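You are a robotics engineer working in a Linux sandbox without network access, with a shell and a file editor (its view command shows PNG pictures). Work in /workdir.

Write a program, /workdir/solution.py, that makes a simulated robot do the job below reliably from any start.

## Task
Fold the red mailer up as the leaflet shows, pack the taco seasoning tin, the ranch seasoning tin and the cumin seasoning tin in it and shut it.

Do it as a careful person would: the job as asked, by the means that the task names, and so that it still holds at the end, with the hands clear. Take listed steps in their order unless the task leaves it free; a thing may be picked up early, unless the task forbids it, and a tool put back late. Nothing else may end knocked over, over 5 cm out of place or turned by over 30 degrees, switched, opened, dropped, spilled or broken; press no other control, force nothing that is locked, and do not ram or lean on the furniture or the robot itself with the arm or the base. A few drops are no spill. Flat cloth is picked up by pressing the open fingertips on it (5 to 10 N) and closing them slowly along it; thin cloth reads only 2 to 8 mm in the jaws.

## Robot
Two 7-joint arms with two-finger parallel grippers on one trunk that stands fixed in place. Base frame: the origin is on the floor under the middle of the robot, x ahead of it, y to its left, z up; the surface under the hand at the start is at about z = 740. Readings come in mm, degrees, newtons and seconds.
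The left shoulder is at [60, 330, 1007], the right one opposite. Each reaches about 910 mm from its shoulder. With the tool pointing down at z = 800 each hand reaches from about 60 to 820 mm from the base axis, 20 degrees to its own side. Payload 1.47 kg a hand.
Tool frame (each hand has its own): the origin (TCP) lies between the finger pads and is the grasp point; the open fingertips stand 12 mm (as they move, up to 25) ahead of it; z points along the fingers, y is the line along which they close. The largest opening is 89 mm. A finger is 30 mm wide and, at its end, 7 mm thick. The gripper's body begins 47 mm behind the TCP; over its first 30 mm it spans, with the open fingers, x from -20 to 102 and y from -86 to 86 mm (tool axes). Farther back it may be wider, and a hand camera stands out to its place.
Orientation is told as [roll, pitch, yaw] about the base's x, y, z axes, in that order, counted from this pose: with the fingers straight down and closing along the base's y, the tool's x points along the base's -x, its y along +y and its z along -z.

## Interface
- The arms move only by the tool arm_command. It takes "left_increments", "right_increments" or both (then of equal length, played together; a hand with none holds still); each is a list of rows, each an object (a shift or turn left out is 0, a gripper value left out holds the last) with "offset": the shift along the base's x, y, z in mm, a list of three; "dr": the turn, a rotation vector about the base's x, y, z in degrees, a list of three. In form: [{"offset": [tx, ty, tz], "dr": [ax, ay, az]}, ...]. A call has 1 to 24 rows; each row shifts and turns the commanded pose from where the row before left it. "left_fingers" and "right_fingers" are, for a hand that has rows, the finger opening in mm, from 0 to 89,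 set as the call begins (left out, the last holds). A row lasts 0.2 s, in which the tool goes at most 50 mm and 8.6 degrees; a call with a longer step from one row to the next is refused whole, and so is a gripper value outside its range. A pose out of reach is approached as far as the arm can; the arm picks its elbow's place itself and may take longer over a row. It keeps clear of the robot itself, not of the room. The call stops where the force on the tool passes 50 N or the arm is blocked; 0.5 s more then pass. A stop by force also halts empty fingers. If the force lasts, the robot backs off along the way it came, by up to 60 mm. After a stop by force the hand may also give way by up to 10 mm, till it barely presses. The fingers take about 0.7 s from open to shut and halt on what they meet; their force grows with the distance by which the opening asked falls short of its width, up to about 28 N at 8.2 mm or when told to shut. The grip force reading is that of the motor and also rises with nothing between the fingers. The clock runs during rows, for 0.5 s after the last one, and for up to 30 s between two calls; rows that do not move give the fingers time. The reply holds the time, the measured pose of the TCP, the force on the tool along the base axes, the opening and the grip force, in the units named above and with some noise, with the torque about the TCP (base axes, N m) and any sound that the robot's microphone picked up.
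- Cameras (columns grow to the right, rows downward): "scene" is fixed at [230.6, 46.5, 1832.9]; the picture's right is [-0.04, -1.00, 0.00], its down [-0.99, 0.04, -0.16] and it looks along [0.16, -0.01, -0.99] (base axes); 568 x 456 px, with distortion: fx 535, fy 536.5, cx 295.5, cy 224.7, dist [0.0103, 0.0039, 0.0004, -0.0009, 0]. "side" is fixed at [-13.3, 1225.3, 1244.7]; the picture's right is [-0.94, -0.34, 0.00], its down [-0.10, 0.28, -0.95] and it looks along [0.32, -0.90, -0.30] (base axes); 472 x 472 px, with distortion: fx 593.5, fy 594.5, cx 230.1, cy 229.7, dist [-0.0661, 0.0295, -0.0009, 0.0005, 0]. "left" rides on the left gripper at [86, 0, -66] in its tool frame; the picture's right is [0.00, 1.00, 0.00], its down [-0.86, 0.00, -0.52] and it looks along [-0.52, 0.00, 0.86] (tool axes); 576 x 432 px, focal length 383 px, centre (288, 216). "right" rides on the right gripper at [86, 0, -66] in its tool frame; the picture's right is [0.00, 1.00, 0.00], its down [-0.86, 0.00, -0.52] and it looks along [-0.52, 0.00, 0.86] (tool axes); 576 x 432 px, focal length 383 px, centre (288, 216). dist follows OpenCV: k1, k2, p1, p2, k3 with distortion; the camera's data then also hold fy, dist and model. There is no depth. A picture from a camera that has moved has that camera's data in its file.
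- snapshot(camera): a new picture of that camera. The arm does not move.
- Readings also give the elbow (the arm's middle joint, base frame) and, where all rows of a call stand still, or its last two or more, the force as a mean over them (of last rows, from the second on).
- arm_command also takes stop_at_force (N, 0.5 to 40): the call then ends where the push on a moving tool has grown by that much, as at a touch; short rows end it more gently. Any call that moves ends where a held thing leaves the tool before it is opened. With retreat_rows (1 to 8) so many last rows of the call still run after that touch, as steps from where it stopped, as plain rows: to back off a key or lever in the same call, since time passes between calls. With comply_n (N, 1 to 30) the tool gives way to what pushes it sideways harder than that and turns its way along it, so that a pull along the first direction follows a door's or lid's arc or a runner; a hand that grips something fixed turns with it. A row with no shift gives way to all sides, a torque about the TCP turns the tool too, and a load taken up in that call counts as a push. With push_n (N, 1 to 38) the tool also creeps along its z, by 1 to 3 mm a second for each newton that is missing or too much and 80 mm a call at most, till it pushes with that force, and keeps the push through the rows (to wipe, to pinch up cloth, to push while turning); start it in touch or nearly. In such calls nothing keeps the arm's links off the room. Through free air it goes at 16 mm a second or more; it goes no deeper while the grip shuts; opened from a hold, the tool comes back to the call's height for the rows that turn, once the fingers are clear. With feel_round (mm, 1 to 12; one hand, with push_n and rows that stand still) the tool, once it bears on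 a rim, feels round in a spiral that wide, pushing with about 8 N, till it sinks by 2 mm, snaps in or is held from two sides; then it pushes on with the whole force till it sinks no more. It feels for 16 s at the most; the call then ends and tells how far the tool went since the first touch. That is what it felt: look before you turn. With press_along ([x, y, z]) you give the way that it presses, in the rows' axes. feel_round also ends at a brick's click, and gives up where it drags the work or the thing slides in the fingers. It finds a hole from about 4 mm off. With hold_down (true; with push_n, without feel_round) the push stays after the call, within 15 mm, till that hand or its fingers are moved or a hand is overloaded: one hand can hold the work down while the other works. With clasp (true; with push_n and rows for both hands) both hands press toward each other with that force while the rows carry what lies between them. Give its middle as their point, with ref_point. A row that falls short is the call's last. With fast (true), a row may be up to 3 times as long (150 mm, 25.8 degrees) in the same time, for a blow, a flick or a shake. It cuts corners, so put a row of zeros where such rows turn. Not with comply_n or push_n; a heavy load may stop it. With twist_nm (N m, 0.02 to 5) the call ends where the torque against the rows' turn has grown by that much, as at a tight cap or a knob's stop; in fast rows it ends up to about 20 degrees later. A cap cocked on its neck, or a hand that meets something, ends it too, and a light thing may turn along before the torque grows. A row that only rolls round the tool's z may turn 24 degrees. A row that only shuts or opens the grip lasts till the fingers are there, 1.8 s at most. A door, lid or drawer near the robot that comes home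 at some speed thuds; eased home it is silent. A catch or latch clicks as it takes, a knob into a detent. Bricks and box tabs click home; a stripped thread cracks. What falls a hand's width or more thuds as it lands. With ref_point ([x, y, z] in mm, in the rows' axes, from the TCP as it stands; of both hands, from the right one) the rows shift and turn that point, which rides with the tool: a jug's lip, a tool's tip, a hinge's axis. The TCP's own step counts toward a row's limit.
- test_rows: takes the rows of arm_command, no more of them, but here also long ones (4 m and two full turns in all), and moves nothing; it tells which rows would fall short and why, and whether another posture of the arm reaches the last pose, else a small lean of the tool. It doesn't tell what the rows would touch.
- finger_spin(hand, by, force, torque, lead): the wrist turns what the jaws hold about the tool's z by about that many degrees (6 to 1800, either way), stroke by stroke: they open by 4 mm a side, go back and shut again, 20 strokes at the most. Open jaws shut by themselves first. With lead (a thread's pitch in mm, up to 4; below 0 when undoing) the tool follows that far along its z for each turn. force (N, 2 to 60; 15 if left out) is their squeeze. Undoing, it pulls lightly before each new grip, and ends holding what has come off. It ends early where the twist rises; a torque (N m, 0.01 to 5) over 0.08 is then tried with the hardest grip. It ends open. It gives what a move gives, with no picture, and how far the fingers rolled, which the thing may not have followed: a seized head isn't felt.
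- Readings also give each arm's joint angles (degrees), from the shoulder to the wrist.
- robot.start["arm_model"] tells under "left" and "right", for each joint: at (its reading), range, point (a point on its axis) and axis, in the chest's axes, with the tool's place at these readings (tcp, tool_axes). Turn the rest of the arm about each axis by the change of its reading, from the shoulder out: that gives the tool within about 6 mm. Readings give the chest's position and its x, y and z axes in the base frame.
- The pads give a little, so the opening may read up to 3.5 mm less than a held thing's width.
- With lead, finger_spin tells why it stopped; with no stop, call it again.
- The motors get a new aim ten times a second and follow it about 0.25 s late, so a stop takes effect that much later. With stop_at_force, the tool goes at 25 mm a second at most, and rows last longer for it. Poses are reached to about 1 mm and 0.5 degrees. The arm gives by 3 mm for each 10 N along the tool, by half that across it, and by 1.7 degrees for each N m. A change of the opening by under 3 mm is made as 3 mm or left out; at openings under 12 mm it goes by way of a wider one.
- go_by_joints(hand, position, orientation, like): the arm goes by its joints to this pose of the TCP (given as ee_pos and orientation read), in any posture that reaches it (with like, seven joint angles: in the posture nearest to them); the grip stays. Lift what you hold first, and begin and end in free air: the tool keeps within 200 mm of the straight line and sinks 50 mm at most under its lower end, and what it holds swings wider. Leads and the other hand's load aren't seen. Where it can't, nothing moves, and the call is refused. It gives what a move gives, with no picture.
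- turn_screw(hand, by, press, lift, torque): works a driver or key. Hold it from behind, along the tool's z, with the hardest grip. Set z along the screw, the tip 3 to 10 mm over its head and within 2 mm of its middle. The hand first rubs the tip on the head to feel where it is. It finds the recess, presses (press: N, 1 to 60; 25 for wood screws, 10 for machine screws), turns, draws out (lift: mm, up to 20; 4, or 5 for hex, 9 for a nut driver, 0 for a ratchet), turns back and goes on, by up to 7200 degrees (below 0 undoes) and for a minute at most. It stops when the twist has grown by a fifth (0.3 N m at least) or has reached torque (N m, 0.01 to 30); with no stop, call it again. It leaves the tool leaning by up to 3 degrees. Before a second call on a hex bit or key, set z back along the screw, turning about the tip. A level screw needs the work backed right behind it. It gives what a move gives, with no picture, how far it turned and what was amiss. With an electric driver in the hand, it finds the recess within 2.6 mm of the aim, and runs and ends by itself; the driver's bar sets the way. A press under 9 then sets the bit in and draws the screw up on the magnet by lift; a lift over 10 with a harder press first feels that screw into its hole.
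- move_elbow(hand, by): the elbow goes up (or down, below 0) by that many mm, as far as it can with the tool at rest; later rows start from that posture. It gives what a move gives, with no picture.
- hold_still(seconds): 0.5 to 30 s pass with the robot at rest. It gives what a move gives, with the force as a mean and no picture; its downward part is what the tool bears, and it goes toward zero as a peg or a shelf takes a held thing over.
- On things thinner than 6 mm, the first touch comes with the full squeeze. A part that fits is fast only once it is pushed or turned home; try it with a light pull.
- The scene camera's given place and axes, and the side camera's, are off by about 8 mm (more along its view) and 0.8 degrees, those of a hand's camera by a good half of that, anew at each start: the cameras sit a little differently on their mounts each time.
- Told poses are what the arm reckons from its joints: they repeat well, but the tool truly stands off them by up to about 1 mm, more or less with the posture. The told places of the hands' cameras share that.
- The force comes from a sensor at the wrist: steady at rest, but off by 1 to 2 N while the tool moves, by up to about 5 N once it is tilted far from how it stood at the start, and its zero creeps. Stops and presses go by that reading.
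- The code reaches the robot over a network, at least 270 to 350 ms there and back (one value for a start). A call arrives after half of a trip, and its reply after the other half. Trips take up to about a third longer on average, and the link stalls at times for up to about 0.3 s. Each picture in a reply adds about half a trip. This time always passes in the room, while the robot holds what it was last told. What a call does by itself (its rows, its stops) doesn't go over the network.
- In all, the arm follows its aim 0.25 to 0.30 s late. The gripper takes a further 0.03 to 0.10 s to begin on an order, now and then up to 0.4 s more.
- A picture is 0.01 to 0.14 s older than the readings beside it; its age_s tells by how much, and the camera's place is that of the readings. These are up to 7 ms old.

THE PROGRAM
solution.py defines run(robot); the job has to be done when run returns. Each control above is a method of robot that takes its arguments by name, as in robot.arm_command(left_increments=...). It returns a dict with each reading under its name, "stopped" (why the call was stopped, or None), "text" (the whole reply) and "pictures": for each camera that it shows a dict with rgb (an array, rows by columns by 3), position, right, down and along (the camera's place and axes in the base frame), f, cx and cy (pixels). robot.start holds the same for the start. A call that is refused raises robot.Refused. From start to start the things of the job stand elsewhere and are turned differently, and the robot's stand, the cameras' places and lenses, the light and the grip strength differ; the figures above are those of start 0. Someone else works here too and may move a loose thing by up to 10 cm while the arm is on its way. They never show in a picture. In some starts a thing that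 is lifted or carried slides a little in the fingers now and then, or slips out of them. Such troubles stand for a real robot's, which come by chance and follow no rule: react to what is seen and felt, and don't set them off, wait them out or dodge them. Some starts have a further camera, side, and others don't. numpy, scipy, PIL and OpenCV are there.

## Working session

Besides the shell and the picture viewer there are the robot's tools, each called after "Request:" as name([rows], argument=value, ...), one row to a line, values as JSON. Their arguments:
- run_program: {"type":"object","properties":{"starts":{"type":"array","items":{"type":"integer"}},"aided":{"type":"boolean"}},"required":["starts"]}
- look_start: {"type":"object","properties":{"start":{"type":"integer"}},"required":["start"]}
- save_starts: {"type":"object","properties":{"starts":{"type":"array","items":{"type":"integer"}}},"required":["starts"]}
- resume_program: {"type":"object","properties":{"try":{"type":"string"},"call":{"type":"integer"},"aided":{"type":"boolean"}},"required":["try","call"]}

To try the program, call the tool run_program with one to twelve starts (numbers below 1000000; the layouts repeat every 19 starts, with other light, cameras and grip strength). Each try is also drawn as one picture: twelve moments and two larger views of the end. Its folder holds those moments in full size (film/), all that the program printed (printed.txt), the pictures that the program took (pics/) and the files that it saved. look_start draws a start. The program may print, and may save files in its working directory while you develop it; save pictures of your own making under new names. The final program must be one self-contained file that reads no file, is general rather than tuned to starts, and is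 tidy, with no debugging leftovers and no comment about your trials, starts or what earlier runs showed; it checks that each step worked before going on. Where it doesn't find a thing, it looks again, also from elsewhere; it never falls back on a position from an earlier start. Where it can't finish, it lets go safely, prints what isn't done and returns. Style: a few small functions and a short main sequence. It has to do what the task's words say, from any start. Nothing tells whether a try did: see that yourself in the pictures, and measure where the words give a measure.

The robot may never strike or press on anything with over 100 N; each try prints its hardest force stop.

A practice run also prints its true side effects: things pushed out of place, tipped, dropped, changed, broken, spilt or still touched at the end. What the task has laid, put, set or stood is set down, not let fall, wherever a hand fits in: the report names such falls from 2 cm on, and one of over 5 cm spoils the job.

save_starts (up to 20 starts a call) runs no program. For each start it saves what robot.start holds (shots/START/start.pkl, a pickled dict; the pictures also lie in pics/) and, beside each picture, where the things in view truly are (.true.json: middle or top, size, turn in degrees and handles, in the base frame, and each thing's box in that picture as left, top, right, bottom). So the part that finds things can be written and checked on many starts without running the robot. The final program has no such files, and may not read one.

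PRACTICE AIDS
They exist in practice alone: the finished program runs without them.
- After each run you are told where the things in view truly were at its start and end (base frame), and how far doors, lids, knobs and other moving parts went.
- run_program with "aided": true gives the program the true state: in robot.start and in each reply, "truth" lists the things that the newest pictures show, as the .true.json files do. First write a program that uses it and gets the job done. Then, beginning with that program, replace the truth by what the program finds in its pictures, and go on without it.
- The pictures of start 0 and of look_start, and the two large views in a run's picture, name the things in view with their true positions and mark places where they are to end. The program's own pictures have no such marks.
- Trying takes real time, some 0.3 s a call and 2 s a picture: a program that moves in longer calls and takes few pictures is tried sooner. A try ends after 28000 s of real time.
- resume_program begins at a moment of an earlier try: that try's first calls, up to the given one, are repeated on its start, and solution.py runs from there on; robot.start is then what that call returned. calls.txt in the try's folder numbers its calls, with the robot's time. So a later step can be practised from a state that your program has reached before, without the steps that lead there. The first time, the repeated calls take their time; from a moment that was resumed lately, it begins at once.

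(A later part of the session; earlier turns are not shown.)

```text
truly, at the end (base frame, mm): red mailer middle [443.0, -2.0, 741.0], turned -90.0 degrees; taco seasoning tin middle [469.0, 34.0, 760.0], turned -152.0 degrees; red mailer inside top [447.0, -2.0, 743.0], turned -90.0 degrees; ranch seasoning tin middle [470.0, -39.0, 760.0], turned -14.0 degrees; cumin seasoning tin middle [414.0, -2.0, 760.0], turned -134.0 degrees; red mailer right wall top middle [442.0, -102.0, 805.0], turned to 83.3 degrees (shut 90.0, open 0.0); red mailer left wall top middle [443.0, 99.0, 805.0], turned to 82.7 degrees (shut 90.0, open 0.0); red mailer right front ear middle [408.0, -102.0, 772.0], turned to 89.5 degrees (shut 90.0, open 0.0); red mailer right outer wall middle [442.0, -105.0, 773.0], turned to 89.6 degrees (shut 90.0, open 0.0); red mailer right inner wall middle [442.0, -98.0, 774.0], turned to 96.0 degrees (shut 90.0, open 0.0); red mailer right lid wing middle [443.0, -93.0, 779.0], turned to 91.2 degrees (shut 90.0, open 0.0); red mailer left front ear middle [409.0, 99.0, 772.0], turned to 89.5 degrees (shut 90.0, open 0.0); red mailer right back ear middle [476.0, -102.0, 771.0], turned to 89.6 degrees (shut 90.0, open 0.0); red mailer left outer wall middle [443.0, 102.0, 773.0], turned to 89.6 degrees (shut 90.0, open 0.0); red mailer left inner wall middle [443.0, 95.0, 774.0], turned to 96.6 degrees (shut 90.0, open 0.0); red mailer left lid wing middle [443.0, 90.0, 779.0], turned to 90.4 degrees (shut 90.0, open 0.0)
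truly, parts that move: red mailer left front ear turns from 90 (shut) to 0 (open) degrees: -0 at the start, -0 to 160.8 on the way, 89.5 at the end; red mailer right inner wall turns from 90 (shut) to 0 (open) degrees: 0 at the start, 0 to 108.5 on the way, 96 at the end; red mailer right wall top turns from 90 (shut) to 0 (open) degrees: 0 at the start, 0 to 98.3 on the way, 83.3 at the end; red mailer right outer wall turns from 90 (shut) to 0 (open) degrees: 0 at the start, -0.2 to 91 on the way, 89.6 at the end; red mailer left wall top turns from 90 (shut) to 0 (open) degrees: 0 at the start, -0.2 to 98.2 on the way, 82.7 at the end; red mailer left inner wall turns from 90 (shut) to 0 (open) degrees: 0 at the start, 0 to 109.2 on the way, 96.6 at the end; red mailer right front ear turns from 90 (shut) to 0 (open) degrees: -0 at the start, -0 to 164.4 on the way, 89.5 at the end; red mailer left outer wall turns from 90 (shut) to 0 (open) degrees: 0 at the start, -0.1 to 91 on the way, 89.6 at the end
The mailer is folded, packed and shut.

start 41: the program ran to its end; ended at 93 s after 48 calls; force stops 0; side effects: none; picture: runs/053_start41/film.png
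truly, at the start (base frame, mm): red mailer middle [440.0, -52.0, 741.0], turned -125.0 degrees; taco seasoning tin middle [580.0, 203.0, 757.0], turned -126.0 degrees; red mailer inside top [443.0, -55.0, 743.0], turned -125.0 degrees; ranch seasoning tin middle [726.0, 166.0, 757.0], turned 62.0 degrees; cumin seasoning tin middle [509.0, -378.0, 757.0], turned -104.0 degrees; red mailer left front ear middle [437.0, 105.0, 741.0], turned to -0.0 degrees (shut 90.0, open 0.0); red mailer left wall top middle [536.0, 87.0, 741.0], turned to 0.0 degrees (shut 90.0, open 0.0); red mailer left outer wall middle [517.0, 59.0, 741.0], turned to 0.0 degrees (shut 90.0, open 0.0); red mailer left inner wall middle [556.0, 115.0, 741.0], turned to 0.0 degrees (shut 90.0, open 0.0); red mailer front wall middle [363.0, 1.0, 741.0], turned to 0.0 degrees (shut 90.0, open 0.0); red mailer right back ear middle [442.0, -209.0, 741.0], turned to 0.0 degrees (shut 90.0, open 0.0); red mailer right outer wall middle [363.0, -163.0, 741.0], turned to 0.0 degrees (shut 90.0, open 0.0); red mailer right wall top middle [343.0, -192.0, 741.0], turned to 0.0 degrees (shut 90.0, open 0.0); red mailer back wall middle [516.0, -105.0, 741.0], turned to -0.0 degrees (shut 90.0, open 0.0); red mailer left back ear middle [588.0, 0.0, 741.0], turned to 0.0 degrees (shut 90.0, open 0.0); red mailer right inner wall middle [323.0, -220.0, 741.0], turned to 0.0 degrees (shut 90.0, open 0.0)
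truly, at the end (base frame, mm): red mailer middle [440.0, -52.0, 741.0], turned -125.0 degrees; taco seasoning tin middle [635.0, 169.0, 763.0], turned -102.0 degrees; red mailer inside top [443.0, -55.0, 743.0], turned -125.0 degrees; ranch seasoning tin middle [726.0, 166.0, 757.0], turned 62.0 degrees; cumin seasoning tin middle [509.0, -378.0, 757.0], turned -104.0 degrees; red mailer right inner wall middle [323.0, -220.0, 741.0], turned to 0.0 degrees (shut 90.0, open 0.0); red mailer right back ear middle [442.0, -209.0, 741.0], turned to 0.0 degrees (shut 90.0, open 0.0); red mailer right wall top middle [343.0, -192.0, 741.0], turned to 0.0 degrees (shut 90.0, open 0.0); red mailer right lid wing middle [526.0, -253.0, 741.0], turned to 0.0 degrees (shut 90.0, open 0.0); red mailer right outer wall middle [363.0, -163.0, 741.0], turned to 0.0 degrees (shut 90.0, open 0.0); red mailer left front ear middle [437.0, 105.0, 741.0], turned to -0.0 degrees (shut 90.0, open 0.0); red mailer right front ear middle [292.0, -105.0, 741.0], turned to -0.0 degrees (shut 90.0, open 0.0); red mailer back wall middle [516.0, -105.0, 741.0], turned to -0.0 degrees (shut 90.0, open 0.0); red mailer lid middle [591.0, -157.0, 741.0], turned to -0.0 degrees (shut 90.0, open 0.0); red mailer left inner wall middle [556.0, 115.0, 741.0], turned to 0.0 degrees (shut 90.0, open 0.0); red mailer left wall top middle [536.0, 87.0, 741.0], turned to 0.0 degrees (shut 90.0, open 0.0)
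truly, parts that move: red mailer left front ear turns from 90 (shut) to 0 (open) degrees: -0 at the start, -0 to -0 on the way, -0 at the end; red mailer left wall top turns from 90 (shut) to 0 (open) degrees: 0 at the start, 0 to 0 on the way, 0 at the end; red mailer left outer wall turns from 90 (shut) to 0 (open) degrees: 0 at the start, 0 to 0 on the way, 0 at the end; red mailer left inner wall turns from 90 (shut) to 0 (open) degrees: 0 at the start, 0 to 0 on the way, 0 at the end; red mailer front wall turns from 90 (shut) to 0 (open) degrees: 0 at the start, 0 to 0 on the way, 0 at the end; red mailer right back ear turns from 90 (shut) to 0 (open) degrees: 0 at the start, 0 to 0 on the way, 0 at the end; red mailer right outer wall turns from 90 (shut) to 0 (open) degrees: 0 at the start, 0 to 0 on the way, 0 at the end; red mailer right wall top turns from 90 (shut) to 0 (open) degrees: 0 at the start, 0 to 0 on the way, 0 at the end
The mailer is not folded, packed or shut: the taco tin could not be picked up

start 42: the program ran to its end; ended at 827 s after 399 calls; force stops 0; side effects: none; picture: runs/053_start42/film.png
truly, at the start (base frame, mm): red mailer middle [481.0, -57.0, 741.0], turned -66.0 degrees; taco seasoning tin middle [615.0, 215.0, 757.0], turned 71.0 degrees; red mailer inside top [484.0, -55.0, 743.0], turned -66.0 degrees; ranch seasoning tin middle [585.0, 406.0, 757.0], turned -56.0 degrees; cumin seasoning tin middle [695.0, -182.0, 757.0], turned 99.0 degrees; red mailer right front ear middle [449.0, -210.0, 741.0], turned to -0.0 degrees (shut 90.0, open 0.0); red mailer left inner wall middle [397.0, 130.0, 741.0], turned to 0.0 degrees (shut 90.0, open 0.0); red mailer front wall middle [396.0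, -95.0, 741.0], turned to 0.0 degrees (shut 90.0, open 0.0); red mailer left wall top middle [411.0, 98.0, 741.0], turned to 0.0 degrees (shut 90.0, open 0.0); red mailer right outer wall middle [536.0, -180.0, 741.0], turned to 0.0 degrees (shut 90.0, open 0.0); red mailer left outer wall middle [426.0, 67.0, 741.0], turned to 0.0 degrees (shut 90.0, open 0.0); red mailer left back ear middle [512.0, 97.0, 741.0], turned to 0.0 degrees (shut 90.0, open 0.0); red mailer right wall top middle [550.0, -212.0, 741.0], turned to 0.0 degrees (shut 90.0, open 0.0); red mailer right inner wall middle [564.0, -243.0, 741.0], turned to 0.0 degrees (shut 90.0, open 0.0); red mailer left front ear middle [345.0, 22.0, 741.0], turned to -0.0 degrees (shut 90.0, open 0.0); red mailer left lid wing middle [603.0, 125.0, 741.0], turned to 0.0 degrees (shut 90.0, open 0.0)
truly, at the end (base frame, mm): red mailer middle [442.0, -2.0, 741.0], turned -89.0 degrees; taco seasoning tin middle [468.0, 35.0, 760.0], turned 34.0 degrees; red mailer inside top [446.0, -2.0, 743.0], turned -89.0 degrees; ranch seasoning tin middle [470.0, -39.0, 760.0], turned -114.0 degrees; cumin seasoning tin middle [412.0, -3.0, 760.0], turned 137.0 degrees; red mailer right wall top middle [444.0, -102.0, 805.0], turned to 83.1 degrees (shut 90.0, open 0.0); red mailer left wall top middle [440.0, 98.0, 805.0], turned to 81.8 degrees (shut 90.0, open 0.0); red mailer right front ear middle [409.0, -102.0, 772.0], turned to 89.5 degrees (shut 90.0, open 0.0); red mailer right outer wall middle [444.0, -105.0, 773.0], turned to 89.6 degrees (shut 90.0, open 0.0); red mailer right inner wall middle [444.0, -98.0, 774.0], turned to 96.2 degrees (shut 90.0, open 0.0); red mailer right lid wing middle [444.0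, -93.0, 779.0], turned to 91.8 degrees (shut 90.0, open 0.0); red mailer left front ear middle [405.0, 98.0, 772.0], turned to 89.5 degrees (shut 90.0, open 0.0); red mailer left outer wall middle [440.0, 102.0, 773.0], turned to 89.6 degrees (shut 90.0, open 0.0); red mailer right back ear middle [477.0, -101.0, 771.0], turned to 89.6 degrees (shut 90.0, open 0.0); red mailer left inner wall middle [440.0, 95.0, 774.0], turned to 97.5 degrees (shut 90.0, open 0.0); red mailer left lid wing middle [441.0, 89.0, 779.0], turned to 92.3 degrees (shut 90.0, open 0.0)
truly, parts that move: red mailer right front ear turns from 90 (shut) to 0 (open) degrees: -0 at the start, -0 to 170.8 on the way, 89.5 at the end; red mailer left inner wall turns from 90 (shut) to 0 (open) degrees: 0 at the start, 0 to 109.6 on the way, 97.5 at the end; red mailer front wall turns from 90 (shut) to 0 (open) degrees: 0 at the start, 0 to 118.6 on the way, 89.4 at the end; red mailer left wall top turns from 90 (shut) to 0 (open) degrees: 0 at the start, -0.2 to 98.1 on the way, 81.8 at the end; red mailer right outer wall turns from 90 (shut) to 0 (open) degrees: 0 at the start, -0.3 to 91.1 on the way, 89.6 at the end; red mailer left outer wall turns from 90 (shut) to 0 (open) degrees: 0 at the start, -0.7 to 91.1 on the way, 89.6 at the end; red mailer left back ear turns from 90 (shut) to 0 (open) degrees: 0 at the start, -6.9 to 160.2 on the way, 89.6 at the end; red mailer right wall top turns from 90 (shut) to 0 (open) degrees: 0 at the start, 0 to 98.2 on the way, 83.1 at the end
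taco tin: stopped in row 5 (left hand): the held thing left the tool; the commanded pose is now the measured one
The mailer is folded, packed and shut.

start 43: the program ran to its end; ended at 828 s after 391 calls; force stops 1, the hardest at 50 N; side effects: none; picture: runs/053_start43/film.png
truly, at the start (base frame, mm): red mailer middle [408.0, 124.0, 741.0], turned -108.0 degrees; taco seasoning tin middle [572.0, 379.0, 757.0], turned -49.0 degrees; red mailer inside top [412.0, 123.0, 743.0], turned -108.0 degrees; ranch seasoning tin middle [684.0, 245.0, 757.0], turned -150.0 degrees; cumin seasoning tin middle [446.0, -171.0, 757.0], turned 168.0 degrees; red mailer right back ear middle [456.0, -25.0, 741.0], turned to 0.0 degrees (shut 90.0, open 0.0); red mailer right lid wing middle [549.0, -43.0, 741.0], turned to 0.0 degrees (shut 90.0, open 0.0); red mailer right outer wall middle [367.0, -4.0, 741.0], turned to 0.0 degrees (shut 90.0, open 0.0); red mailer right wall top middle [356.0, -37.0, 741.0], turned to 0.0 degrees (shut 90.0, open 0.0); red mailer right inner wall middle [345.0, -70.0, 741.0], turned to 0.0 degrees (shut 90.0, open 0.0); red mailer back wall middle [497.0, 96.0, 741.0], turned to -0.0 degrees (shut 90.0, open 0.0); red mailer left inner wall middle [471.0, 319.0, 741.0], turned to 0.0 degrees (shut 90.0, open 0.0); red mailer left wall top middle [461.0, 286.0, 741.0], turned to 0.0 degrees (shut 90.0, open 0.0); red mailer lid middle [584.0, 68.0, 741.0], turned to -0.0 degrees (shut 90.0, open 0.0); red mailer left outer wall middle [450.0, 253.0, 741.0], turned to 0.0 degrees (shut 90.0, open 0.0); red mailer left back ear middle [535.0, 217.0, 741.0], turned to 0.0 degrees (shut 90.0, open 0.0)
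truly, at the end (base frame, mm): red mailer middle [438.0, 4.0, 741.0], turned -88.0 degrees; taco seasoning tin middle [463.0, 41.0, 760.0], turned -99.0 degrees; red mailer inside top [442.0, 4.0, 743.0], turned -88.0 degrees; ranch seasoning tin middle [465.0, -32.0, 760.0], turned 171.0 degrees; cumin seasoning tin middle [413.0, 2.0, 760.0], turned -165.0 degrees; red mailer right wall top middle [443.0, -96.0, 805.0], turned to 82.0 degrees (shut 90.0, open 0.0); red mailer left wall top middle [434.0, 104.0, 805.0], turned to 81.8 degrees (shut 90.0, open 0.0); red mailer right front ear middle [408.0, -98.0, 772.0], turned to 89.5 degrees (shut 90.0, open 0.0); red mailer right outer wall middle [443.0, -100.0, 773.0], turned to 89.6 degrees (shut 90.0, open 0.0); red mailer left outer wall middle [434.0, 107.0, 773.0], turned to 89.6 degrees (shut 90.0, open 0.0); red mailer left front ear middle [400.0, 102.0, 772.0], turned to 89.5 degrees (shut 90.0, open 0.0); red mailer right inner wall middle [442.0, -93.0, 774.0], turned to 97.3 degrees (shut 90.0, open 0.0); red mailer right lid wing middle [443.0, -88.0, 779.0], turned to 90.5 degrees (shut 90.0, open 0.0); red mailer left inner wall middle [434.0, 100.0, 774.0], turned to 97.4 degrees (shut 90.0, open 0.0); red mailer left lid wing middle [435.0, 95.0, 779.0], turned to 91.6 degrees (shut 90.0, open 0.0); red mailer right back ear middle [476.0, -95.0, 771.0], turned to 89.6 degrees (shut 90.0, open 0.0)
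truly, parts that move: red mailer right back ear turns from 90 (shut) to 0 (open) degrees: 0 at the start, -6 to 158.6 on the way, 89.6 at the end; red mailer right lid wing turns from 90 (shut) to 0 (open) degrees: 0 at the start, -1.3 to 167.4 on the way, 90.5 at the end; red mailer right outer wall turns from 90 (shut) to 0 (open) degrees: 0 at the start, -0.2 to 91 on the way, 89.6 at the end; red mailer right wall top turns from 90 (shut) to 0 (open) degrees: 0 at the start, 0 to 98.2 on the way, 82 at the end; red mailer right inner wall turns from 90 (shut) to 0 (open) degrees: 0 at the start, 0 to 108.8 on the way, 97.3 at the end; red mailer back wall turns from 90 (shut) to 0 (open) degrees: -0 at the start, -0 to 138.5 on the way, 90.9 at the end; red mailer left inner wall turns from 90 (shut) to 0 (open) degrees: 0 at the start, 0 to 109 on the way, 97.4 at the end; red mailer left wall top turns from 90 (shut) to 0 (open) degrees: 0 at the start, -0.2 to 98.2 on the way, 81.8 at the end
crease_back: stopped in row 4 (right hand): the force on the tool passed its limit at 50 N (the readings are from after the stop); the commanded pose is now the measured one
The mailer is folded, packed and shut.

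start 44: the program ran to its end; ended at 320 s after 175 calls; force stops 0; side effects: none; picture: runs/053_start44/film.png
truly, at the start (base frame, mm): red mailer middle [526.0, 24.0, 741.0], turned -160.0 degrees; taco seasoning tin middle [690.0, 234.0, 757.0], turned -166.0 degrees; red mailer inside top [528.0, 20.0, 743.0], turned -160.0 degrees; ranch seasoning tin middle [460.0, 229.0, 757.0], turned 87.0 degrees; cumin seasoning tin middle [751.0, -235.0, 757.0], turned -95.0 degrees; red mailer right lid wing middle [481.0, -190.0, 741.0], turned to 0.0 degrees (shut 90.0, open 0.0); red mailer right back ear middle [438.0, -106.0, 741.0], turned to 0.0 degrees (shut 90.0, open 0.0); red mailer right wall top middle [367.0, -34.0, 741.0], turned to 0.0 degrees (shut 90.0, open 0.0); red mailer right outer wall middle [400.0, -22.0, 741.0], turned to -0.0 degrees (shut 90.0, open 0.0); red mailer right inner wall middle [335.0, -46.0, 741.0], turned to 0.0 degrees (shut 90.0, open 0.0); red mailer lid middle [590.0, -149.0, 741.0], turned to -0.0 degrees (shut 90.0, open 0.0); red mailer back wall middle [558.0, -64.0, 741.0], turned to -0.0 degrees (shut 90.0, open 0.0); red mailer tuck flap middle [620.0, -232.0, 741.0], turned to -0.0 degrees (shut 90.0, open 0.0); red mailer front wall middle [495.0, 111.0, 741.0], turned to 0.0 degrees (shut 90.0, open 0.0); red mailer right front ear middle [375.0, 66.0, 741.0], turned to -0.0 degrees (shut 90.0, open 0.0); red mailer left front ear middle [615.0, 154.0, 741.0], turned to -0.0 degrees (shut 90.0, open 0.0)
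truly, at the end (base frame, mm): red mailer middle [448.0, 1.0, 742.0], turned -88.0 degrees; taco seasoning tin middle [463.0, 429.0, 757.0], turned -146.0 degrees; red mailer inside top [452.0, 1.0, 743.0], turned -88.0 degrees; ranch seasoning tin middle [560.0, 428.0, 757.0], turned 115.0 degrees; cumin seasoning tin middle [465.0, -430.0, 757.0], turned -117.0 degrees; red mailer left inner wall middle [441.0, 205.0, 742.0], turned to -0.0 degrees (shut 90.0, open 0.0); red mailer right inner wall middle [456.0, -203.0, 742.0], turned to -0.0 degrees (shut 90.0, open 0.0); red mailer right front ear middle [380.0, -129.0, 769.0], turned to 0.0 degrees (shut 90.0, open 0.0); red mailer left front ear middle [371.0, 126.0, 769.0], turned to 0.0 degrees (shut 90.0, open 0.0); red mailer left wall top middle [442.0, 171.0, 742.0], turned to 0.1 degrees (shut 90.0, open 0.0); red mailer right wall top middle [454.0, -169.0, 742.0], turned to 0.2 degrees (shut 90.0, open 0.0); red mailer left outer wall middle [443.0, 136.0, 742.0], turned to 0.2 degrees (shut 90.0, open 0.0); red mailer right outer wall middle [453.0, -134.0, 742.0], turned to 0.1 degrees (shut 90.0, open 0.0); red mailer left back ear middle [532.0, 132.0, 755.0], turned to 0.0 degrees (shut 90.0, open 0.0); red mailer right back ear middle [541.0, -123.0, 755.0], turned to 0.0 degrees (shut 90.0, open 0.0); red mailer left lid wing middle [617.0, 123.0, 796.0], turned to 0.2 degrees (shut 90.0, open 0.0)
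truly, parts that move: red mailer right lid wing turns from 90 (shut) to 0 (open) degrees: 0 at the start, 0 to 0.2 on the way, 0.2 at the end; red mailer right back ear turns from 90 (shut) to 0 (open) degrees: 0 at the start, 0 to 0.2 on the way, 0 at the end; red mailer right wall top turns from 90 (shut) to 0 (open) degrees: 0 at the start, 0 to 0.3 on the way, 0.2 at the end; red mailer right outer wall turns from 90 (shut) to 0 (open) degrees: -0 at the start, -0 to 3.1 on the way, 0.1 at the end; red mailer right inner wall turns from 90 (shut) to 0 (open) degrees: 0 at the start, 0 to 0 on the way, -0 at the end; red mailer lid turns from 90 (shut) to 0 (open) degrees: -0 at the start, -0.1 to 0.3 on the way, -0.1 at the end; red mailer back wall turns from 90 (shut) to 0 (open) degrees: -0 at the start, -0 to 70.8 on the way, 26.2 at the end; red mailer tuck flap turns from 90 (shut) to 0 (open) degrees: -0 at the start, -0 to 0.2 on the way, 0.2 at the end
The mailer is not folded, packed or shut: fold_front did not work with the right hand

start 45: the program ran to its end; ended at 872 s after 454 calls; force stops 0; side effects: none; picture: runs/053_start45/film.png
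truly, at the start (base frame, mm): red mailer middle [537.0, 122.0, 741.0], turned 143.0 degrees; taco seasoning tin middle [724.0, 380.0, 757.0], turned -30.0 degrees; red mailer inside top [534.0, 119.0, 743.0], turned 143.0 degrees; ranch seasoning tin middle [344.0, 408.0, 757.0], turned 57.0 degrees; cumin seasoning tin middle [529.0, -196.0, 757.0], turned -79.0 degrees; red mailer left lid wing middle [518.0, -96.0, 741.0], turned to 0.0 degrees (shut 90.0, open 0.0); red mailer lid middle [426.0, -26.0, 741.0], turned to -0.0 degrees (shut 90.0, open 0.0); red mailer tuck flap middle [373.0, -96.0, 741.0], turned to -0.0 degrees (shut 90.0, open 0.0); red mailer back wall middle [481.0, 47.0, 741.0], turned to -0.0 degrees (shut 90.0, open 0.0); red mailer left back ear middle [584.0, -28.0, 741.0], turned to 0.0 degrees (shut 90.0, open 0.0); red mailer right lid wing middle [333.0, 43.0, 741.0], turned to 0.0 degrees (shut 90.0, open 0.0); red mailer right inner wall middle [373.0, 244.0, 741.0], turned to 0.0 degrees (shut 90.0, open 0.0); red mailer right front ear middle [490.0, 272.0, 741.0], turned to -0.0 degrees (shut 90.0, open 0.0); red mailer right wall top middle [401.0, 224.0, 741.0], turned to 0.0 degrees (shut 90.0, open 0.0); red mailer right outer wall middle [429.0, 203.0, 741.0], turned to 0.0 degrees (shut 90.0, open 0.0); red mailer right back ear middle [380.0, 125.0, 741.0], turned to 0.0 degrees (shut 90.0, open 0.0)
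truly, at the end (base frame, mm): red mailer middle [399.0, -4.0, 741.0], turned -89.0 degrees; taco seasoning tin middle [424.0, 33.0, 760.0], turned -81.0 degrees; red mailer inside top [403.0, -4.0, 743.0], turned -89.0 degrees; ranch seasoning tin middle [426.0, -40.0, 760.0], turned -9.0 degrees; cumin seasoning tin middle [372.0, -3.0, 760.0], turned -44.0 degrees; red mailer right wall top middle [401.0, -104.0, 805.0], turned to 82.4 degrees (shut 90.0, open 0.0); red mailer left wall top middle [396.0, 97.0, 805.0], turned to 82.3 degrees (shut 90.0, open 0.0); red mailer right outer wall middle [401.0, -107.0, 773.0], turned to 89.6 degrees (shut 90.0, open 0.0); red mailer right front ear middle [367.0, -105.0, 772.0], turned to 89.5 degrees (shut 90.0, open 0.0); red mailer right inner wall middle [401.0, -100.0, 774.0], turned to 96.8 degrees (shut 90.0, open 0.0); red mailer right lid wing middle [402.0, -95.0, 779.0], turned to 91.7 degrees (shut 90.0, open 0.0); red mailer right back ear middle [435.0, -103.0, 771.0], turned to 89.6 degrees (shut 90.0, open 0.0); red mailer left outer wall middle [396.0, 100.0, 773.0], turned to 89.6 degrees (shut 90.0, open 0.0); red mailer left front ear middle [362.0, 96.0, 772.0], turned to 89.5 degrees (shut 90.0, open 0.0); red mailer left inner wall middle [396.0, 93.0, 774.0], turned to 97.0 degrees (shut 90.0, open 0.0); red mailer left lid wing middle [397.0, 88.0, 779.0], turned to 91.3 degrees (shut 90.0, open 0.0)
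truly, parts that move: red mailer left lid wing turns from 90 (shut) to 0 (open) degrees: 0 at the start, 0 to 167.3 on the way, 91.3 at the end; red mailer lid turns from 90 (shut) to 0 (open) degrees: -0 at the start, -39.7 to 91.4 on the way, 91.4 at the end; red mailer tuck flap turns from 90 (shut) to 0 (open) degrees: -0 at the start, -0 to 107.2 on the way, 88.2 at the end; red mailer back wall turns from 90 (shut) to 0 (open) degrees: -0 at the start, -0 to 139.8 on the way, 90.8 at the end; red mailer left back ear turns from 90 (shut) to 0 (open) degrees: 0 at the start, -8.1 to 162.8 on the way, 89.6 at the end; red mailer right lid wing turns from 90 (shut) to 0 (open) degrees: 0 at the start, -1.3 to 169.3 on the way, 91.7 at the end; red mailer right inner wall turns from 90 (shut) to 0 (open) degrees: 0 at the start, 0 to 105.8 on the way, 96.8 at the end; red mailer right front ear turns from 90 (shut) to 0 (open) degrees: -0 at the start, -0 to 170.8 on the way, 89.5 at the end
The mailer is folded, packed and shut.

start 46: the program ran to its end; ended at 817 s after 414 calls; force stops 0; side effects: none; picture: runs/053_start46/film.png
truly, at the start (base frame, mm): red mailer middle [438.0, -17.0, 741.0], turned -72.0 degrees; taco seasoning tin middle [508.0, 432.0, 757.0], turned 26.0 degrees; red mailer inside top [442.0, -16.0, 743.0], turned -72.0 degrees; ranch seasoning tin middle [462.0, 239.0, 757.0], turned -62.0 degrees; cumin seasoning tin middle [623.0, -175.0, 757.0], turned -177.0 degrees; red mailer left lid wing middle [580.0, 149.0, 741.0], turned to 0.0 degrees (shut 90.0, open 0.0); red mailer right outer wall middle [478.0, -146.0, 741.0], turned to 0.0 degrees (shut 90.0, open 0.0); red mailer right front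 ear middle [389.0, -166.0, 741.0], turned to -0.0 degrees (shut 90.0, open 0.0); red mailer right wall top middle [489.0, -179.0, 741.0], turned to 0.0 degrees (shut 90.0, open 0.0); red mailer right inner wall middle [499.0, -212.0, 741.0], turned to 0.0 degrees (shut 90.0, open 0.0); red mailer left back ear middle [487.0, 132.0, 741.0], turned to 0.0 degrees (shut 90.0, open 0.0); red mailer right back ear middle [564.0, -111.0, 741.0], turned to 0.0 degrees (shut 90.0, open 0.0); red mailer left inner wall middle [376.0, 178.0, 741.0], turned to 0.0 degrees (shut 90.0, open 0.0); red mailer front wall middle [349.0, -45.0, 741.0], turned to 0.0 degrees (shut 90.0, open 0.0); red mailer left wall top middle [387.0, 145.0, 741.0], turned to 0.0 degrees (shut 90.0, open 0.0); red mailer back wall middle [527.0, 11.0, 741.0], turned to -0.0 degrees (shut 90.0, open 0.0)
truly, at the end (base frame, mm): red mailer middle [395.0, -4.0, 741.0], turned -86.0 degrees; taco seasoning tin middle [421.0, 33.0, 760.0], turned -31.0 degrees; red mailer inside top [399.0, -4.0, 743.0], turned -86.0 degrees; ranch seasoning tin middle [425.0, -38.0, 760.0], turned -98.0 degrees; cumin seasoning tin middle [365.0, -6.0, 760.0], turned -141.0 degrees; red mailer right wall top middle [401.0, -104.0, 805.0], turned to 82.5 degrees (shut 90.0, open 0.0); red mailer left wall top middle [388.0, 96.0, 805.0], turned to 81.3 degrees (shut 90.0, open 0.0); red mailer right outer wall middle [402.0, -108.0, 773.0], turned to 89.6 degrees (shut 90.0, open 0.0); red mailer right front ear middle [367.0, -107.0, 772.0], turned to 89.5 degrees (shut 90.0, open 0.0); red mailer right inner wall middle [401.0, -101.0, 774.0], turned to 96.8 degrees (shut 90.0, open 0.0); red mailer right lid wing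 middle [401.0, -96.0, 779.0], turned to 91.3 degrees (shut 90.0, open 0.0); red mailer right back ear middle [435.0, -102.0, 771.0], turned to 89.6 degrees (shut 90.0, open 0.0); red mailer left outer wall middle [387.0, 99.0, 773.0], turned to 89.6 degrees (shut 90.0, open 0.0); red mailer left inner wall middle [388.0, 92.0, 775.0], turned to 98.0 degrees (shut 90.0, open 0.0); red mailer left lid wing middle [389.0, 87.0, 779.0], turned to 91.7 degrees (shut 90.0, open 0.0); red mailer left back ear middle [421.0, 98.0, 771.0], turned to 89.6 degrees (shut 90.0, open 0.0)
truly, parts that move: red mailer left lid wing turns from 90 (shut) to 0 (open) degrees: 0 at the start, 0 to 168.2 on the way, 91.7 at the end; red mailer right outer wall turns from 90 (shut) to 0 (open) degrees: 0 at the start, -0.4 to 91.1 on the way, 89.6 at the end; red mailer right front ear turns from 90 (shut) to 0 (open) degrees: -0 at the start, -0 to 170 on the way, 89.5 at the end; red mailer right wall top turns from 90 (shut) to 0 (open) degrees: 0 at the start, 0 to 98.2 on the way, 82.5 at the end; red mailer right inner wall turns from 90 (shut) to 0 (open) degrees: 0 at the start, 0 to 108.5 on the way, 96.8 at the end; red mailer left back ear turns from 90 (shut) to 0 (open) degrees: 0 at the start, -6.8 to 161.1 on the way, 89.6 at the end; red mailer right back ear turns from 90 (shut) to 0 (open) degrees: 0 at the start, -6.8 to 160.5 on the way, 89.6 at the end; red mailer left inner wall turns from 90 (shut) to 0 (open) degrees: 0 at the start, 0 to 110.6 on the way, 98 at the end
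ranch tin: stopped in row 5 (left hand): the held thing left the tool; the commanded pose is now the measured one
The mailer is folded, packed and shut.

start 47: the program ran to its end; ended at 758 s after 377 calls; force stops 0; side effects: none; picture: runs/053_start47/film.png
truly, at the start (base frame, mm): red mailer middle [451.0, -59.0, 741.0], turned -70.0 degrees; taco seasoning tin middle [486.0, 201.0, 757.0], turned 1.0 degrees; red mailer inside top [454.0, -57.0, 743.0], turned -70.0 degrees; ranch seasoning tin middle [614.0, 218.0, 757.0], turned -159.0 degrees; cumin seasoning tin middle [638.0, -244.0, 757.0], turned 153.0 degrees; red mailer left inner wall middle [379.0, 133.0, 741.0], turned to 0.0 degrees (shut 90.0, open 0.0); red mailer right front ear middle [409.0, -210.0, 741.0], turned to -0.0 degrees (shut 90.0, open 0.0); red mailer left wall top middle [391.0, 100.0, 741.0], turned to 0.0 degrees (shut 90.0, open 0.0); red mailer right outer wall middle [498.0, -185.0, 741.0], turned to 0.0 degrees (shut 90.0, open 0.0); red mailer right wall top middle [510.0, -218.0, 741.0], turned to 0.0 degrees (shut 90.0, open 0.0); red mailer left back ear middle [492.0, 93.0, 741.0], turned to 0.0 degrees (shut 90.0, open 0.0); red mailer left outer wall middle [403.0, 68.0, 741.0], turned to 0.0 degrees (shut 90.0, open 0.0); red mailer front wall middle [364.0, -91.0, 741.0], turned to 0.0 degrees (shut 90.0, open 0.0); red mailer right inner wall middle [522.0, -250.0, 741.0], turned to 0.0 degrees (shut 90.0, open 0.0); red mailer right back ear middle [581.0, -146.0, 741.0], turned to 0.0 degrees (shut 90.0, open 0.0); red mailer left lid wing middle [584.0, 114.0, 741.0], turned to 0.0 degrees (shut 90.0, open 0.0)
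truly, at the end (base frame, mm): red mailer middle [405.0, -3.0, 741.0], turned -86.0 degrees; taco seasoning tin middle [431.0, 35.0, 760.0], turned -30.0 degrees; red mailer inside top [409.0, -2.0, 743.0], turned -86.0 degrees; ranch seasoning tin middle [437.0, -37.0, 760.0], turned 167.0 degrees; cumin seasoning tin middle [376.0, -5.0, 760.0], turned -164.0 degrees; red mailer right wall top middle [413.0, -103.0, 805.0], turned to 82.9 degrees (shut 90.0, open 0.0); red mailer left wall top middle [398.0, 97.0, 805.0], turned to 83.2 degrees (shut 90.0, open 0.0); red mailer right front ear middle [378.0, -105.0, 772.0], turned to 89.5 degrees (shut 90.0, open 0.0); red mailer right outer wall middle [413.0, -106.0, 773.0], turned to 89.6 degrees (shut 90.0, open 0.0); red mailer right inner wall middle [412.0, -99.0, 774.0], turned to 96.4 degrees (shut 90.0, open 0.0); red mailer right lid wing middle [412.0, -94.0, 779.0], turned to 92.1 degrees (shut 90.0, open 0.0); red mailer right back ear middle [446.0, -100.0, 771.0], turned to 89.6 degrees (shut 90.0, open 0.0); red mailer left outer wall middle [398.0, 101.0, 773.0], turned to 89.6 degrees (shut 90.0, open 0.0); red mailer left inner wall middle [398.0, 93.0, 774.0], turned to 96.1 degrees (shut 90.0, open 0.0); red mailer left lid wing middle [399.0, 88.0, 779.0], turned to 92.2 degrees (shut 90.0, open 0.0); red mailer left front ear middle [364.0, 95.0, 772.0], turned to 89.5 degrees (shut 90.0, open 0.0)
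truly, parts that move: red mailer left inner wall turns from 90 (shut) to 0 (open) degrees: 0 at the start, 0 to 109.4 on the way, 96.1 at the end; red mailer right front ear turns from 90 (shut) to 0 (open) degrees: -0 at the start, -0 to 169.7 on the way, 89.5 at the end; red mailer left wall top turns from 90 (shut) to 0 (open) degrees: 0 at the start, -0.3 to 98.2 on the way, 83.2 at the end; red mailer right outer wall turns from 90 (shut) to 0 (open) degrees: 0 at the start, -0.1 to 91.1 on the way, 89.6 at the end; red mailer right wall top turns from 90 (shut) to 0 (open) degrees: 0 at the start, 0 to 98.2 on the way, 82.9 at the end; red mailer left back ear turns from 90 (shut) to 0 (open) degrees: 0 at the start, -6.8 to 160.3 on the way, 89.6 at the end; red mailer left outer wall turns from 90 (shut) to 0 (open) degrees: 0 at the start, -0.5 to 91 on the way, 89.6 at the end; red mailer front wall turns from 90 (shut) to 0 (open) degrees: 0 at the start, 0 to 118.9 on the way, 89.4 at the end
The mailer is folded, packed and shut.

start 48: the program ran to its end; ended at 817 s after 412 calls; force stops 0; side effects: none; picture: runs/053_start48/film.png
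truly, at the start (base frame, mm): red mailer middle [393.0, -57.0, 741.0], turned -108.0 degrees; taco seasoning tin middle [600.0, 96.0, 757.0], turned 176.0 degrees; red mailer inside top [397.0, -58.0, 743.0], turned -108.0 degrees; ranch seasoning tin middle [631.0, 195.0, 757.0], turned -41.0 degrees; cumin seasoning tin middle [492.0, -385.0, 757.0], turned -4.0 degrees; red mailer left inner wall middle [455.0, 138.0, 741.0], turned to 0.0 degrees (shut 90.0, open 0.0); red mailer left wall top middle [445.0, 105.0, 741.0], turned to 0.0 degrees (shut 90.0, open 0.0); red mailer left outer wall middle [434.0, 72.0, 741.0], turned to 0.0 degrees (shut 90.0, open 0.0); red mailer right back ear middle [442.0, -206.0, 741.0], turned to 0.0 degrees (shut 90.0, open 0.0); red mailer left front ear middle [345.0, 92.0, 741.0], turned to -0.0 degrees (shut 90.0, open 0.0); red mailer right lid wing middle [535.0, -223.0, 741.0], turned to 0.0 degrees (shut 90.0, open 0.0); red mailer left back ear middle [519.0, 37.0, 741.0], turned to 0.0 degrees (shut 90.0, open 0.0); red mailer right inner wall middle [332.0, -251.0, 741.0], turned to 0.0 degrees (shut 90.0, open 0.0); red mailer right wall top middle [342.0, -219.0, 741.0], turned to 0.0 degrees (shut 90.0, open 0.0); red mailer right outer wall middle [353.0, -185.0, 741.0], turned to 0.0 degrees (shut 90.0, open 0.0); red mailer left lid wing middle [605.0, -3.0, 741.0], turned to 0.0 degrees (shut 90.0, open 0.0)
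truly, at the end (base frame, mm): red mailer middle [444.0, -8.0, 741.0], turned -90.0 degrees; taco seasoning tin middle [471.0, 28.0, 760.0], turned 146.0 degrees; red mailer inside top [448.0, -8.0, 743.0], turned -90.0 degrees; ranch seasoning tin middle [470.0, -45.0, 760.0], turned -79.0 degrees; cumin seasoning tin middle [414.0, -7.0, 760.0], turned 56.0 degrees; red mailer right wall top middle [444.0, -108.0, 805.0], turned to 81.8 degrees (shut 90.0, open 0.0); red mailer left wall top middle [444.0, 93.0, 805.0], turned to 82.7 degrees (shut 90.0, open 0.0); red mailer right outer wall middle [444.0, -111.0, 773.0], turned to 89.6 degrees (shut 90.0, open 0.0); red mailer right lid wing middle [444.0, -99.0, 779.0], turned to 90.9 degrees (shut 90.0, open 0.0); red mailer right back ear middle [477.0, -108.0, 771.0], turned to 89.6 degrees (shut 90.0, open 0.0); red mailer left front ear middle [410.0, 93.0, 772.0], turned to 89.5 degrees (shut 90.0, open 0.0); red mailer left outer wall middle [444.0, 96.0, 773.0], turned to 89.6 degrees (shut 90.0, open 0.0); red mailer left inner wall middle [444.0, 89.0, 774.0], turned to 96.6 degrees (shut 90.0, open 0.0); red mailer left lid wing middle [445.0, 84.0, 779.0], turned to 92.0 degrees (shut 90.0, open 0.0); red mailer left back ear middle [478.0, 93.0, 771.0], turned to 89.6 degrees (shut 90.0, open 0.0); red mailer lid middle [445.0, -8.0, 802.0], turned to 91.4 degrees (shut 90.0, open 0.0)
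truly, parts that move: red mailer left inner wall turns from 90 (shut) to 0 (open) degrees: 0 at the start, 0 to 109.3 on the way, 96.6 at the end; red mailer left wall top turns from 90 (shut) to 0 (open) degrees: 0 at the start, -0.2 to 98.2 on the way, 82.7 at the end; red mailer left outer wall turns from 90 (shut) to 0 (open) degrees: 0 at the start, -0.2 to 91 on the way, 89.6 at the end; red mailer right back ear turns from 90 (shut) to 0 (open) degrees: 0 at the start, -6.8 to 159.9 on the way, 89.6 at the end; red mailer left front ear turns from 90 (shut) to 0 (open) degrees: -0 at the start, -0 to 159.6 on the way, 89.5 at the end; red mailer right lid wing turns from 90 (shut) to 0 (open) degrees: 0 at the start, -1.3 to 168 on the way, 90.9 at the end; red mailer left back ear turns from 90 (shut) to 0 (open) degrees: 0 at the start, -6.8 to 163 on the way, 89.6 at the end; red mailer right inner wall turns from 90 (shut) to 0 (open) degrees: 0 at the start, 0 to 107.6 on the way, 97.5 at the end
The mailer is folded, packed and shut.

start 49: the program ran to its end; ended at 283 s after 136 calls; force stops 1, the hardest at 50 N; side effects: none; picture: runs/053_start49/film.png
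truly, at the start (base frame, mm): red mailer middle [448.0, 17.0, 741.0], turned -97.0 degrees; taco seasoning tin middle [744.0, 251.0, 757.0], turned -36.0 degrees; red mailer inside top [452.0, 16.0, 743.0], turned -97.0 degrees; ranch seasoning tin middle [614.0, 229.0, 757.0], turned -119.0 degrees; cumin seasoning tin middle [521.0, -308.0, 757.0], turned 75.0 degrees; red mailer left wall top middle [468.0, 185.0, 741.0], turned to 0.0 degrees (shut 90.0, open 0.0); red mailer left outer wall middle [464.0, 151.0, 741.0], turned to 0.0 degrees (shut 90.0, open 0.0); red mailer left front ear middle [372.0, 154.0, 741.0], turned to -0.0 degrees (shut 90.0, open 0.0); red mailer left inner wall middle [472.0, 219.0, 741.0], turned to 0.0 degrees (shut 90.0, open 0.0); red mailer left back ear middle [554.0, 132.0, 741.0], turned to 0.0 degrees (shut 90.0, open 0.0); red mailer right front ear middle [341.0, -99.0, 741.0], turned to -0.0 degrees (shut 90.0, open 0.0); red mailer right outer wall middle [431.0, -117.0, 741.0], turned to 0.0 degrees (shut 90.0, open 0.0); red mailer right wall top middle [427.0, -152.0, 741.0], turned to 0.0 degrees (shut 90.0, open 0.0); red mailer right inner wall middle [423.0, -186.0, 741.0], turned to 0.0 degrees (shut 90.0, open 0.0); red mailer front wall middle [355.0, 28.0, 741.0], turned to 0.0 degrees (shut 90.0, open 0.0); red mailer right back ear middle [523.0, -121.0, 741.0], turned to 0.0 degrees (shut 90.0, open 0.0)
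truly, at the end (base frame, mm): red mailer middle [450.0, 2.0, 742.0], turned -90.0 degrees; taco seasoning tin middle [744.0, 251.0, 757.0], turned -36.0 degrees; red mailer inside top [454.0, 2.0, 743.0], turned -90.0 degrees; ranch seasoning tin middle [465.0, 429.0, 757.0], turned -95.0 degrees; cumin seasoning tin middle [465.0, -428.0, 757.0], turned 60.0 degrees; red mailer left inner wall middle [448.0, 206.0, 742.0], turned to -0.0 degrees (shut 90.0, open 0.0); red mailer right inner wall middle [451.0, -202.0, 742.0], turned to -0.0 degrees (shut 90.0, open 0.0); red mailer left front ear middle [376.0, 129.0, 770.0], turned to 0.0 degrees (shut 90.0, open 0.0); red mailer right front ear middle [378.0, -126.0, 770.0], turned to 0.0 degrees (shut 90.0, open 0.0); red mailer left wall top middle [448.0, 172.0, 742.0], turned to 0.1 degrees (shut 90.0, open 0.0); red mailer right wall top middle [451.0, -168.0, 742.0], turned to 0.1 degrees (shut 90.0, open 0.0); red mailer left outer wall middle [449.0, 137.0, 742.0], turned to 0.5 degrees (shut 90.0, open 0.0); red mailer right outer wall middle [451.0, -133.0, 742.0], turned to 0.4 degrees (shut 90.0, open 0.0); red mailer left back ear middle [537.0, 130.0, 755.0], turned to 1.0 degrees (shut 90.0, open 0.0); red mailer right back ear middle [539.0, -125.0, 755.0], turned to 0.7 degrees (shut 90.0, open 0.0); red mailer left lid wing middle [622.0, 119.0, 796.0], turned to 0.2 degrees (shut 90.0, open 0.0)
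truly, parts that move: red mailer left wall top turns from 90 (shut) to 0 (open) degrees: 0 at the start, 0 to 0.2 on the way, 0.1 at the end; red mailer left outer wall turns from 90 (shut) to 0 (open) degrees: 0 at the start, 0 to 3.1 on the way, 0.5 at the end; red mailer left front ear turns from 90 (shut) to 0 (open) degrees: -0 at the start, -0 to -0 on the way, 0 at the end; red mailer left inner wall turns from 90 (shut) to 0 (open) degrees: 0 at the start, 0 to 0 on the way, -0 at the end; red mailer left back ear turns from 90 (shut) to 0 (open) degrees: 0 at the start, -1.8 to 1.4 on the way, 1 at the end; red mailer right front ear turns from 90 (shut) to 0 (open) degrees: -0 at the start, -0 to -0 on the way, 0 at the end; red mailer right outer wall turns from 90 (shut) to 0 (open) degrees: 0 at the start, 0 to 3.1 on the way, 0.4 at the end; red mailer right wall top turns from 90 (shut) to 0 (open) degrees: 0 at the start, 0 to 0.2 on the way, 0.1 at the end
fold_front: stopped in row 7 (left hand): the force on the tool passed its limit at 50 N (the readings are from after the stop); the commanded pose is now the measured one
The mailer is not folded, packed or shut: fold_front did not work with the right hand
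```

```bash
cd /workdir; cp solution.py final53.py; for s in 44 49; do echo == $s; grep -vE "snapshot|move_elbow" runs/053_start$s/calls.txt | tail -32 | cut -c1-110; done | tail -45; ls runs/053_start41/pics | tr '\n' ' '
```

```text
158 279.1 s arm_command
159 280.6 s arm_command
160 284.6 s arm_command
161 287.4 s arm_command
162 289.5 s arm_command
164 293.6 s arm_command
168 297.1 s arm_command
169 300.7 s arm_command
171 304.5 s arm_command
172 310.1 s arm_command
173 313.2 s arm_command
175 319.6 s go_by_joints
== 49
92 187.6 s go_by_joints
96 193.7 s arm_command
97 195.7 s arm_command
98 198.0 s arm_command
99 199.5 s arm_command
100 200.8 s arm_command
104 208.2 s arm_command
105 212.5 s arm_command
106 214.4 s arm_command
107 217.8 s arm_command
108 220.5 s arm_command
109 222.6 s arm_command
110 224.1 s arm_command
111 228.2 s arm_command
112 230.9 s arm_command
113 233.0 s arm_command
114 235.5 s arm_command
118 241.1 s arm_command
119 243.0 s arm_command
120 244.6 s arm_command
121 247.3 s arm_command
122 249.5 s arm_command
123 251.0 s arm_command
124 255.1 s arm_command
125 257.7 s arm_command
126 259.6 s arm_command
127 262.4 s arm_command
131 266.2 s arm_command
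132 269.7 s arm_command
134 273.8 s arm_command
135 279.5 s arm_command
136 282.6 s arm_command
000_left.json 000_left.png 000_right.json 000_right.png 000_scene.json 000_scene.png 000_side.json 000_side.png 003_scene.json 003_scene.png 004_left.json 004_left.png 005_right.json 005_right.png 007_left.json 007_left.png 008_right.json 008_right.png 013_left.json 013_left.png 014_right.json 014_right.png 017_scene.json 017_scene.png 018_left.json 018_left.png 019_right.json 019_right.png 023_left.json 023_left.png 032_left.json 032_left.png 035_left.json 035_left.png 043_left.json 043_left.png 051_left.json 051_left.png 
```

View /workdir/runs/053_start41/film.png

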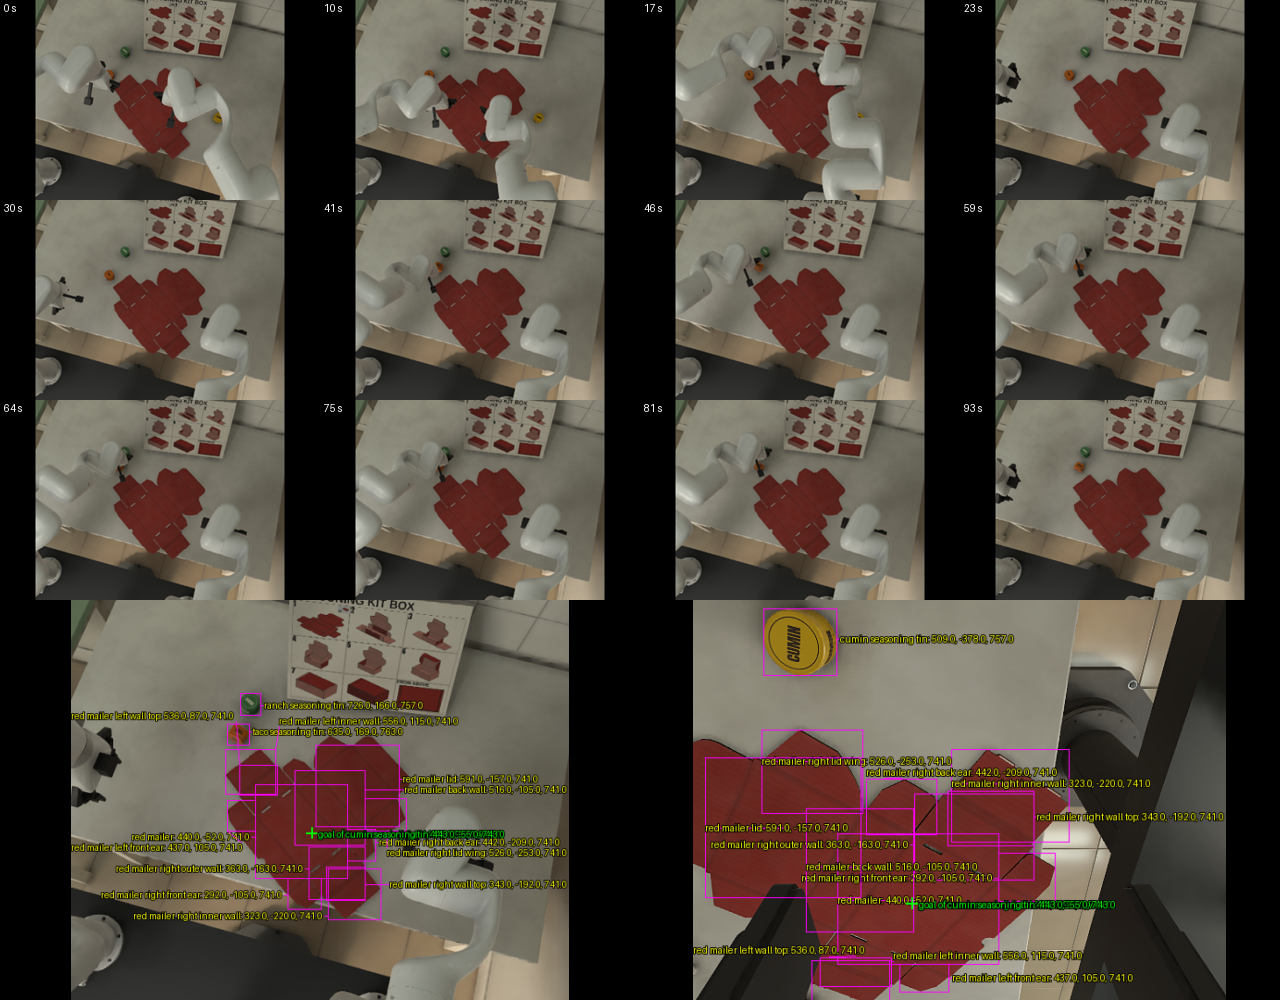

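```bash
cd /workdir; python3 - <<'E'
import cv2,numpy as np
im=[cv2.resize(cv2.imread(f'runs/053_start41/pics/{n}_left.png'),None,fx=.7,fy=.7) for n in ('023','032','035','043')]
cv2.imwrite('v/a.png',np.vstack([np.hstack(im[:2]),np.hstack(im[2:])]))
E
sed -n 19,36p runs/053_start41/calls.txt | tr '\n' ';'
```

```text
19 34.3 s snapshot;20 36.1 s arm_command;21 37.5 s move_elbow;22 39.7 s arm_command;23 41.4 s arm_command;24 43.5 s arm_command;25 46.1 s arm_command;26 46.4 s snapshot;27 49.8 s arm_command;28 50.1 s snapshot;29 52.0 s arm_command;30 54.2 s arm_command;31 56.5 s arm_command;32 58.5 s arm_command;33 61.6 s arm_command;34 61.9 s snapshot;35 63.7 s arm_command;36 66.0 s arm_command;
```

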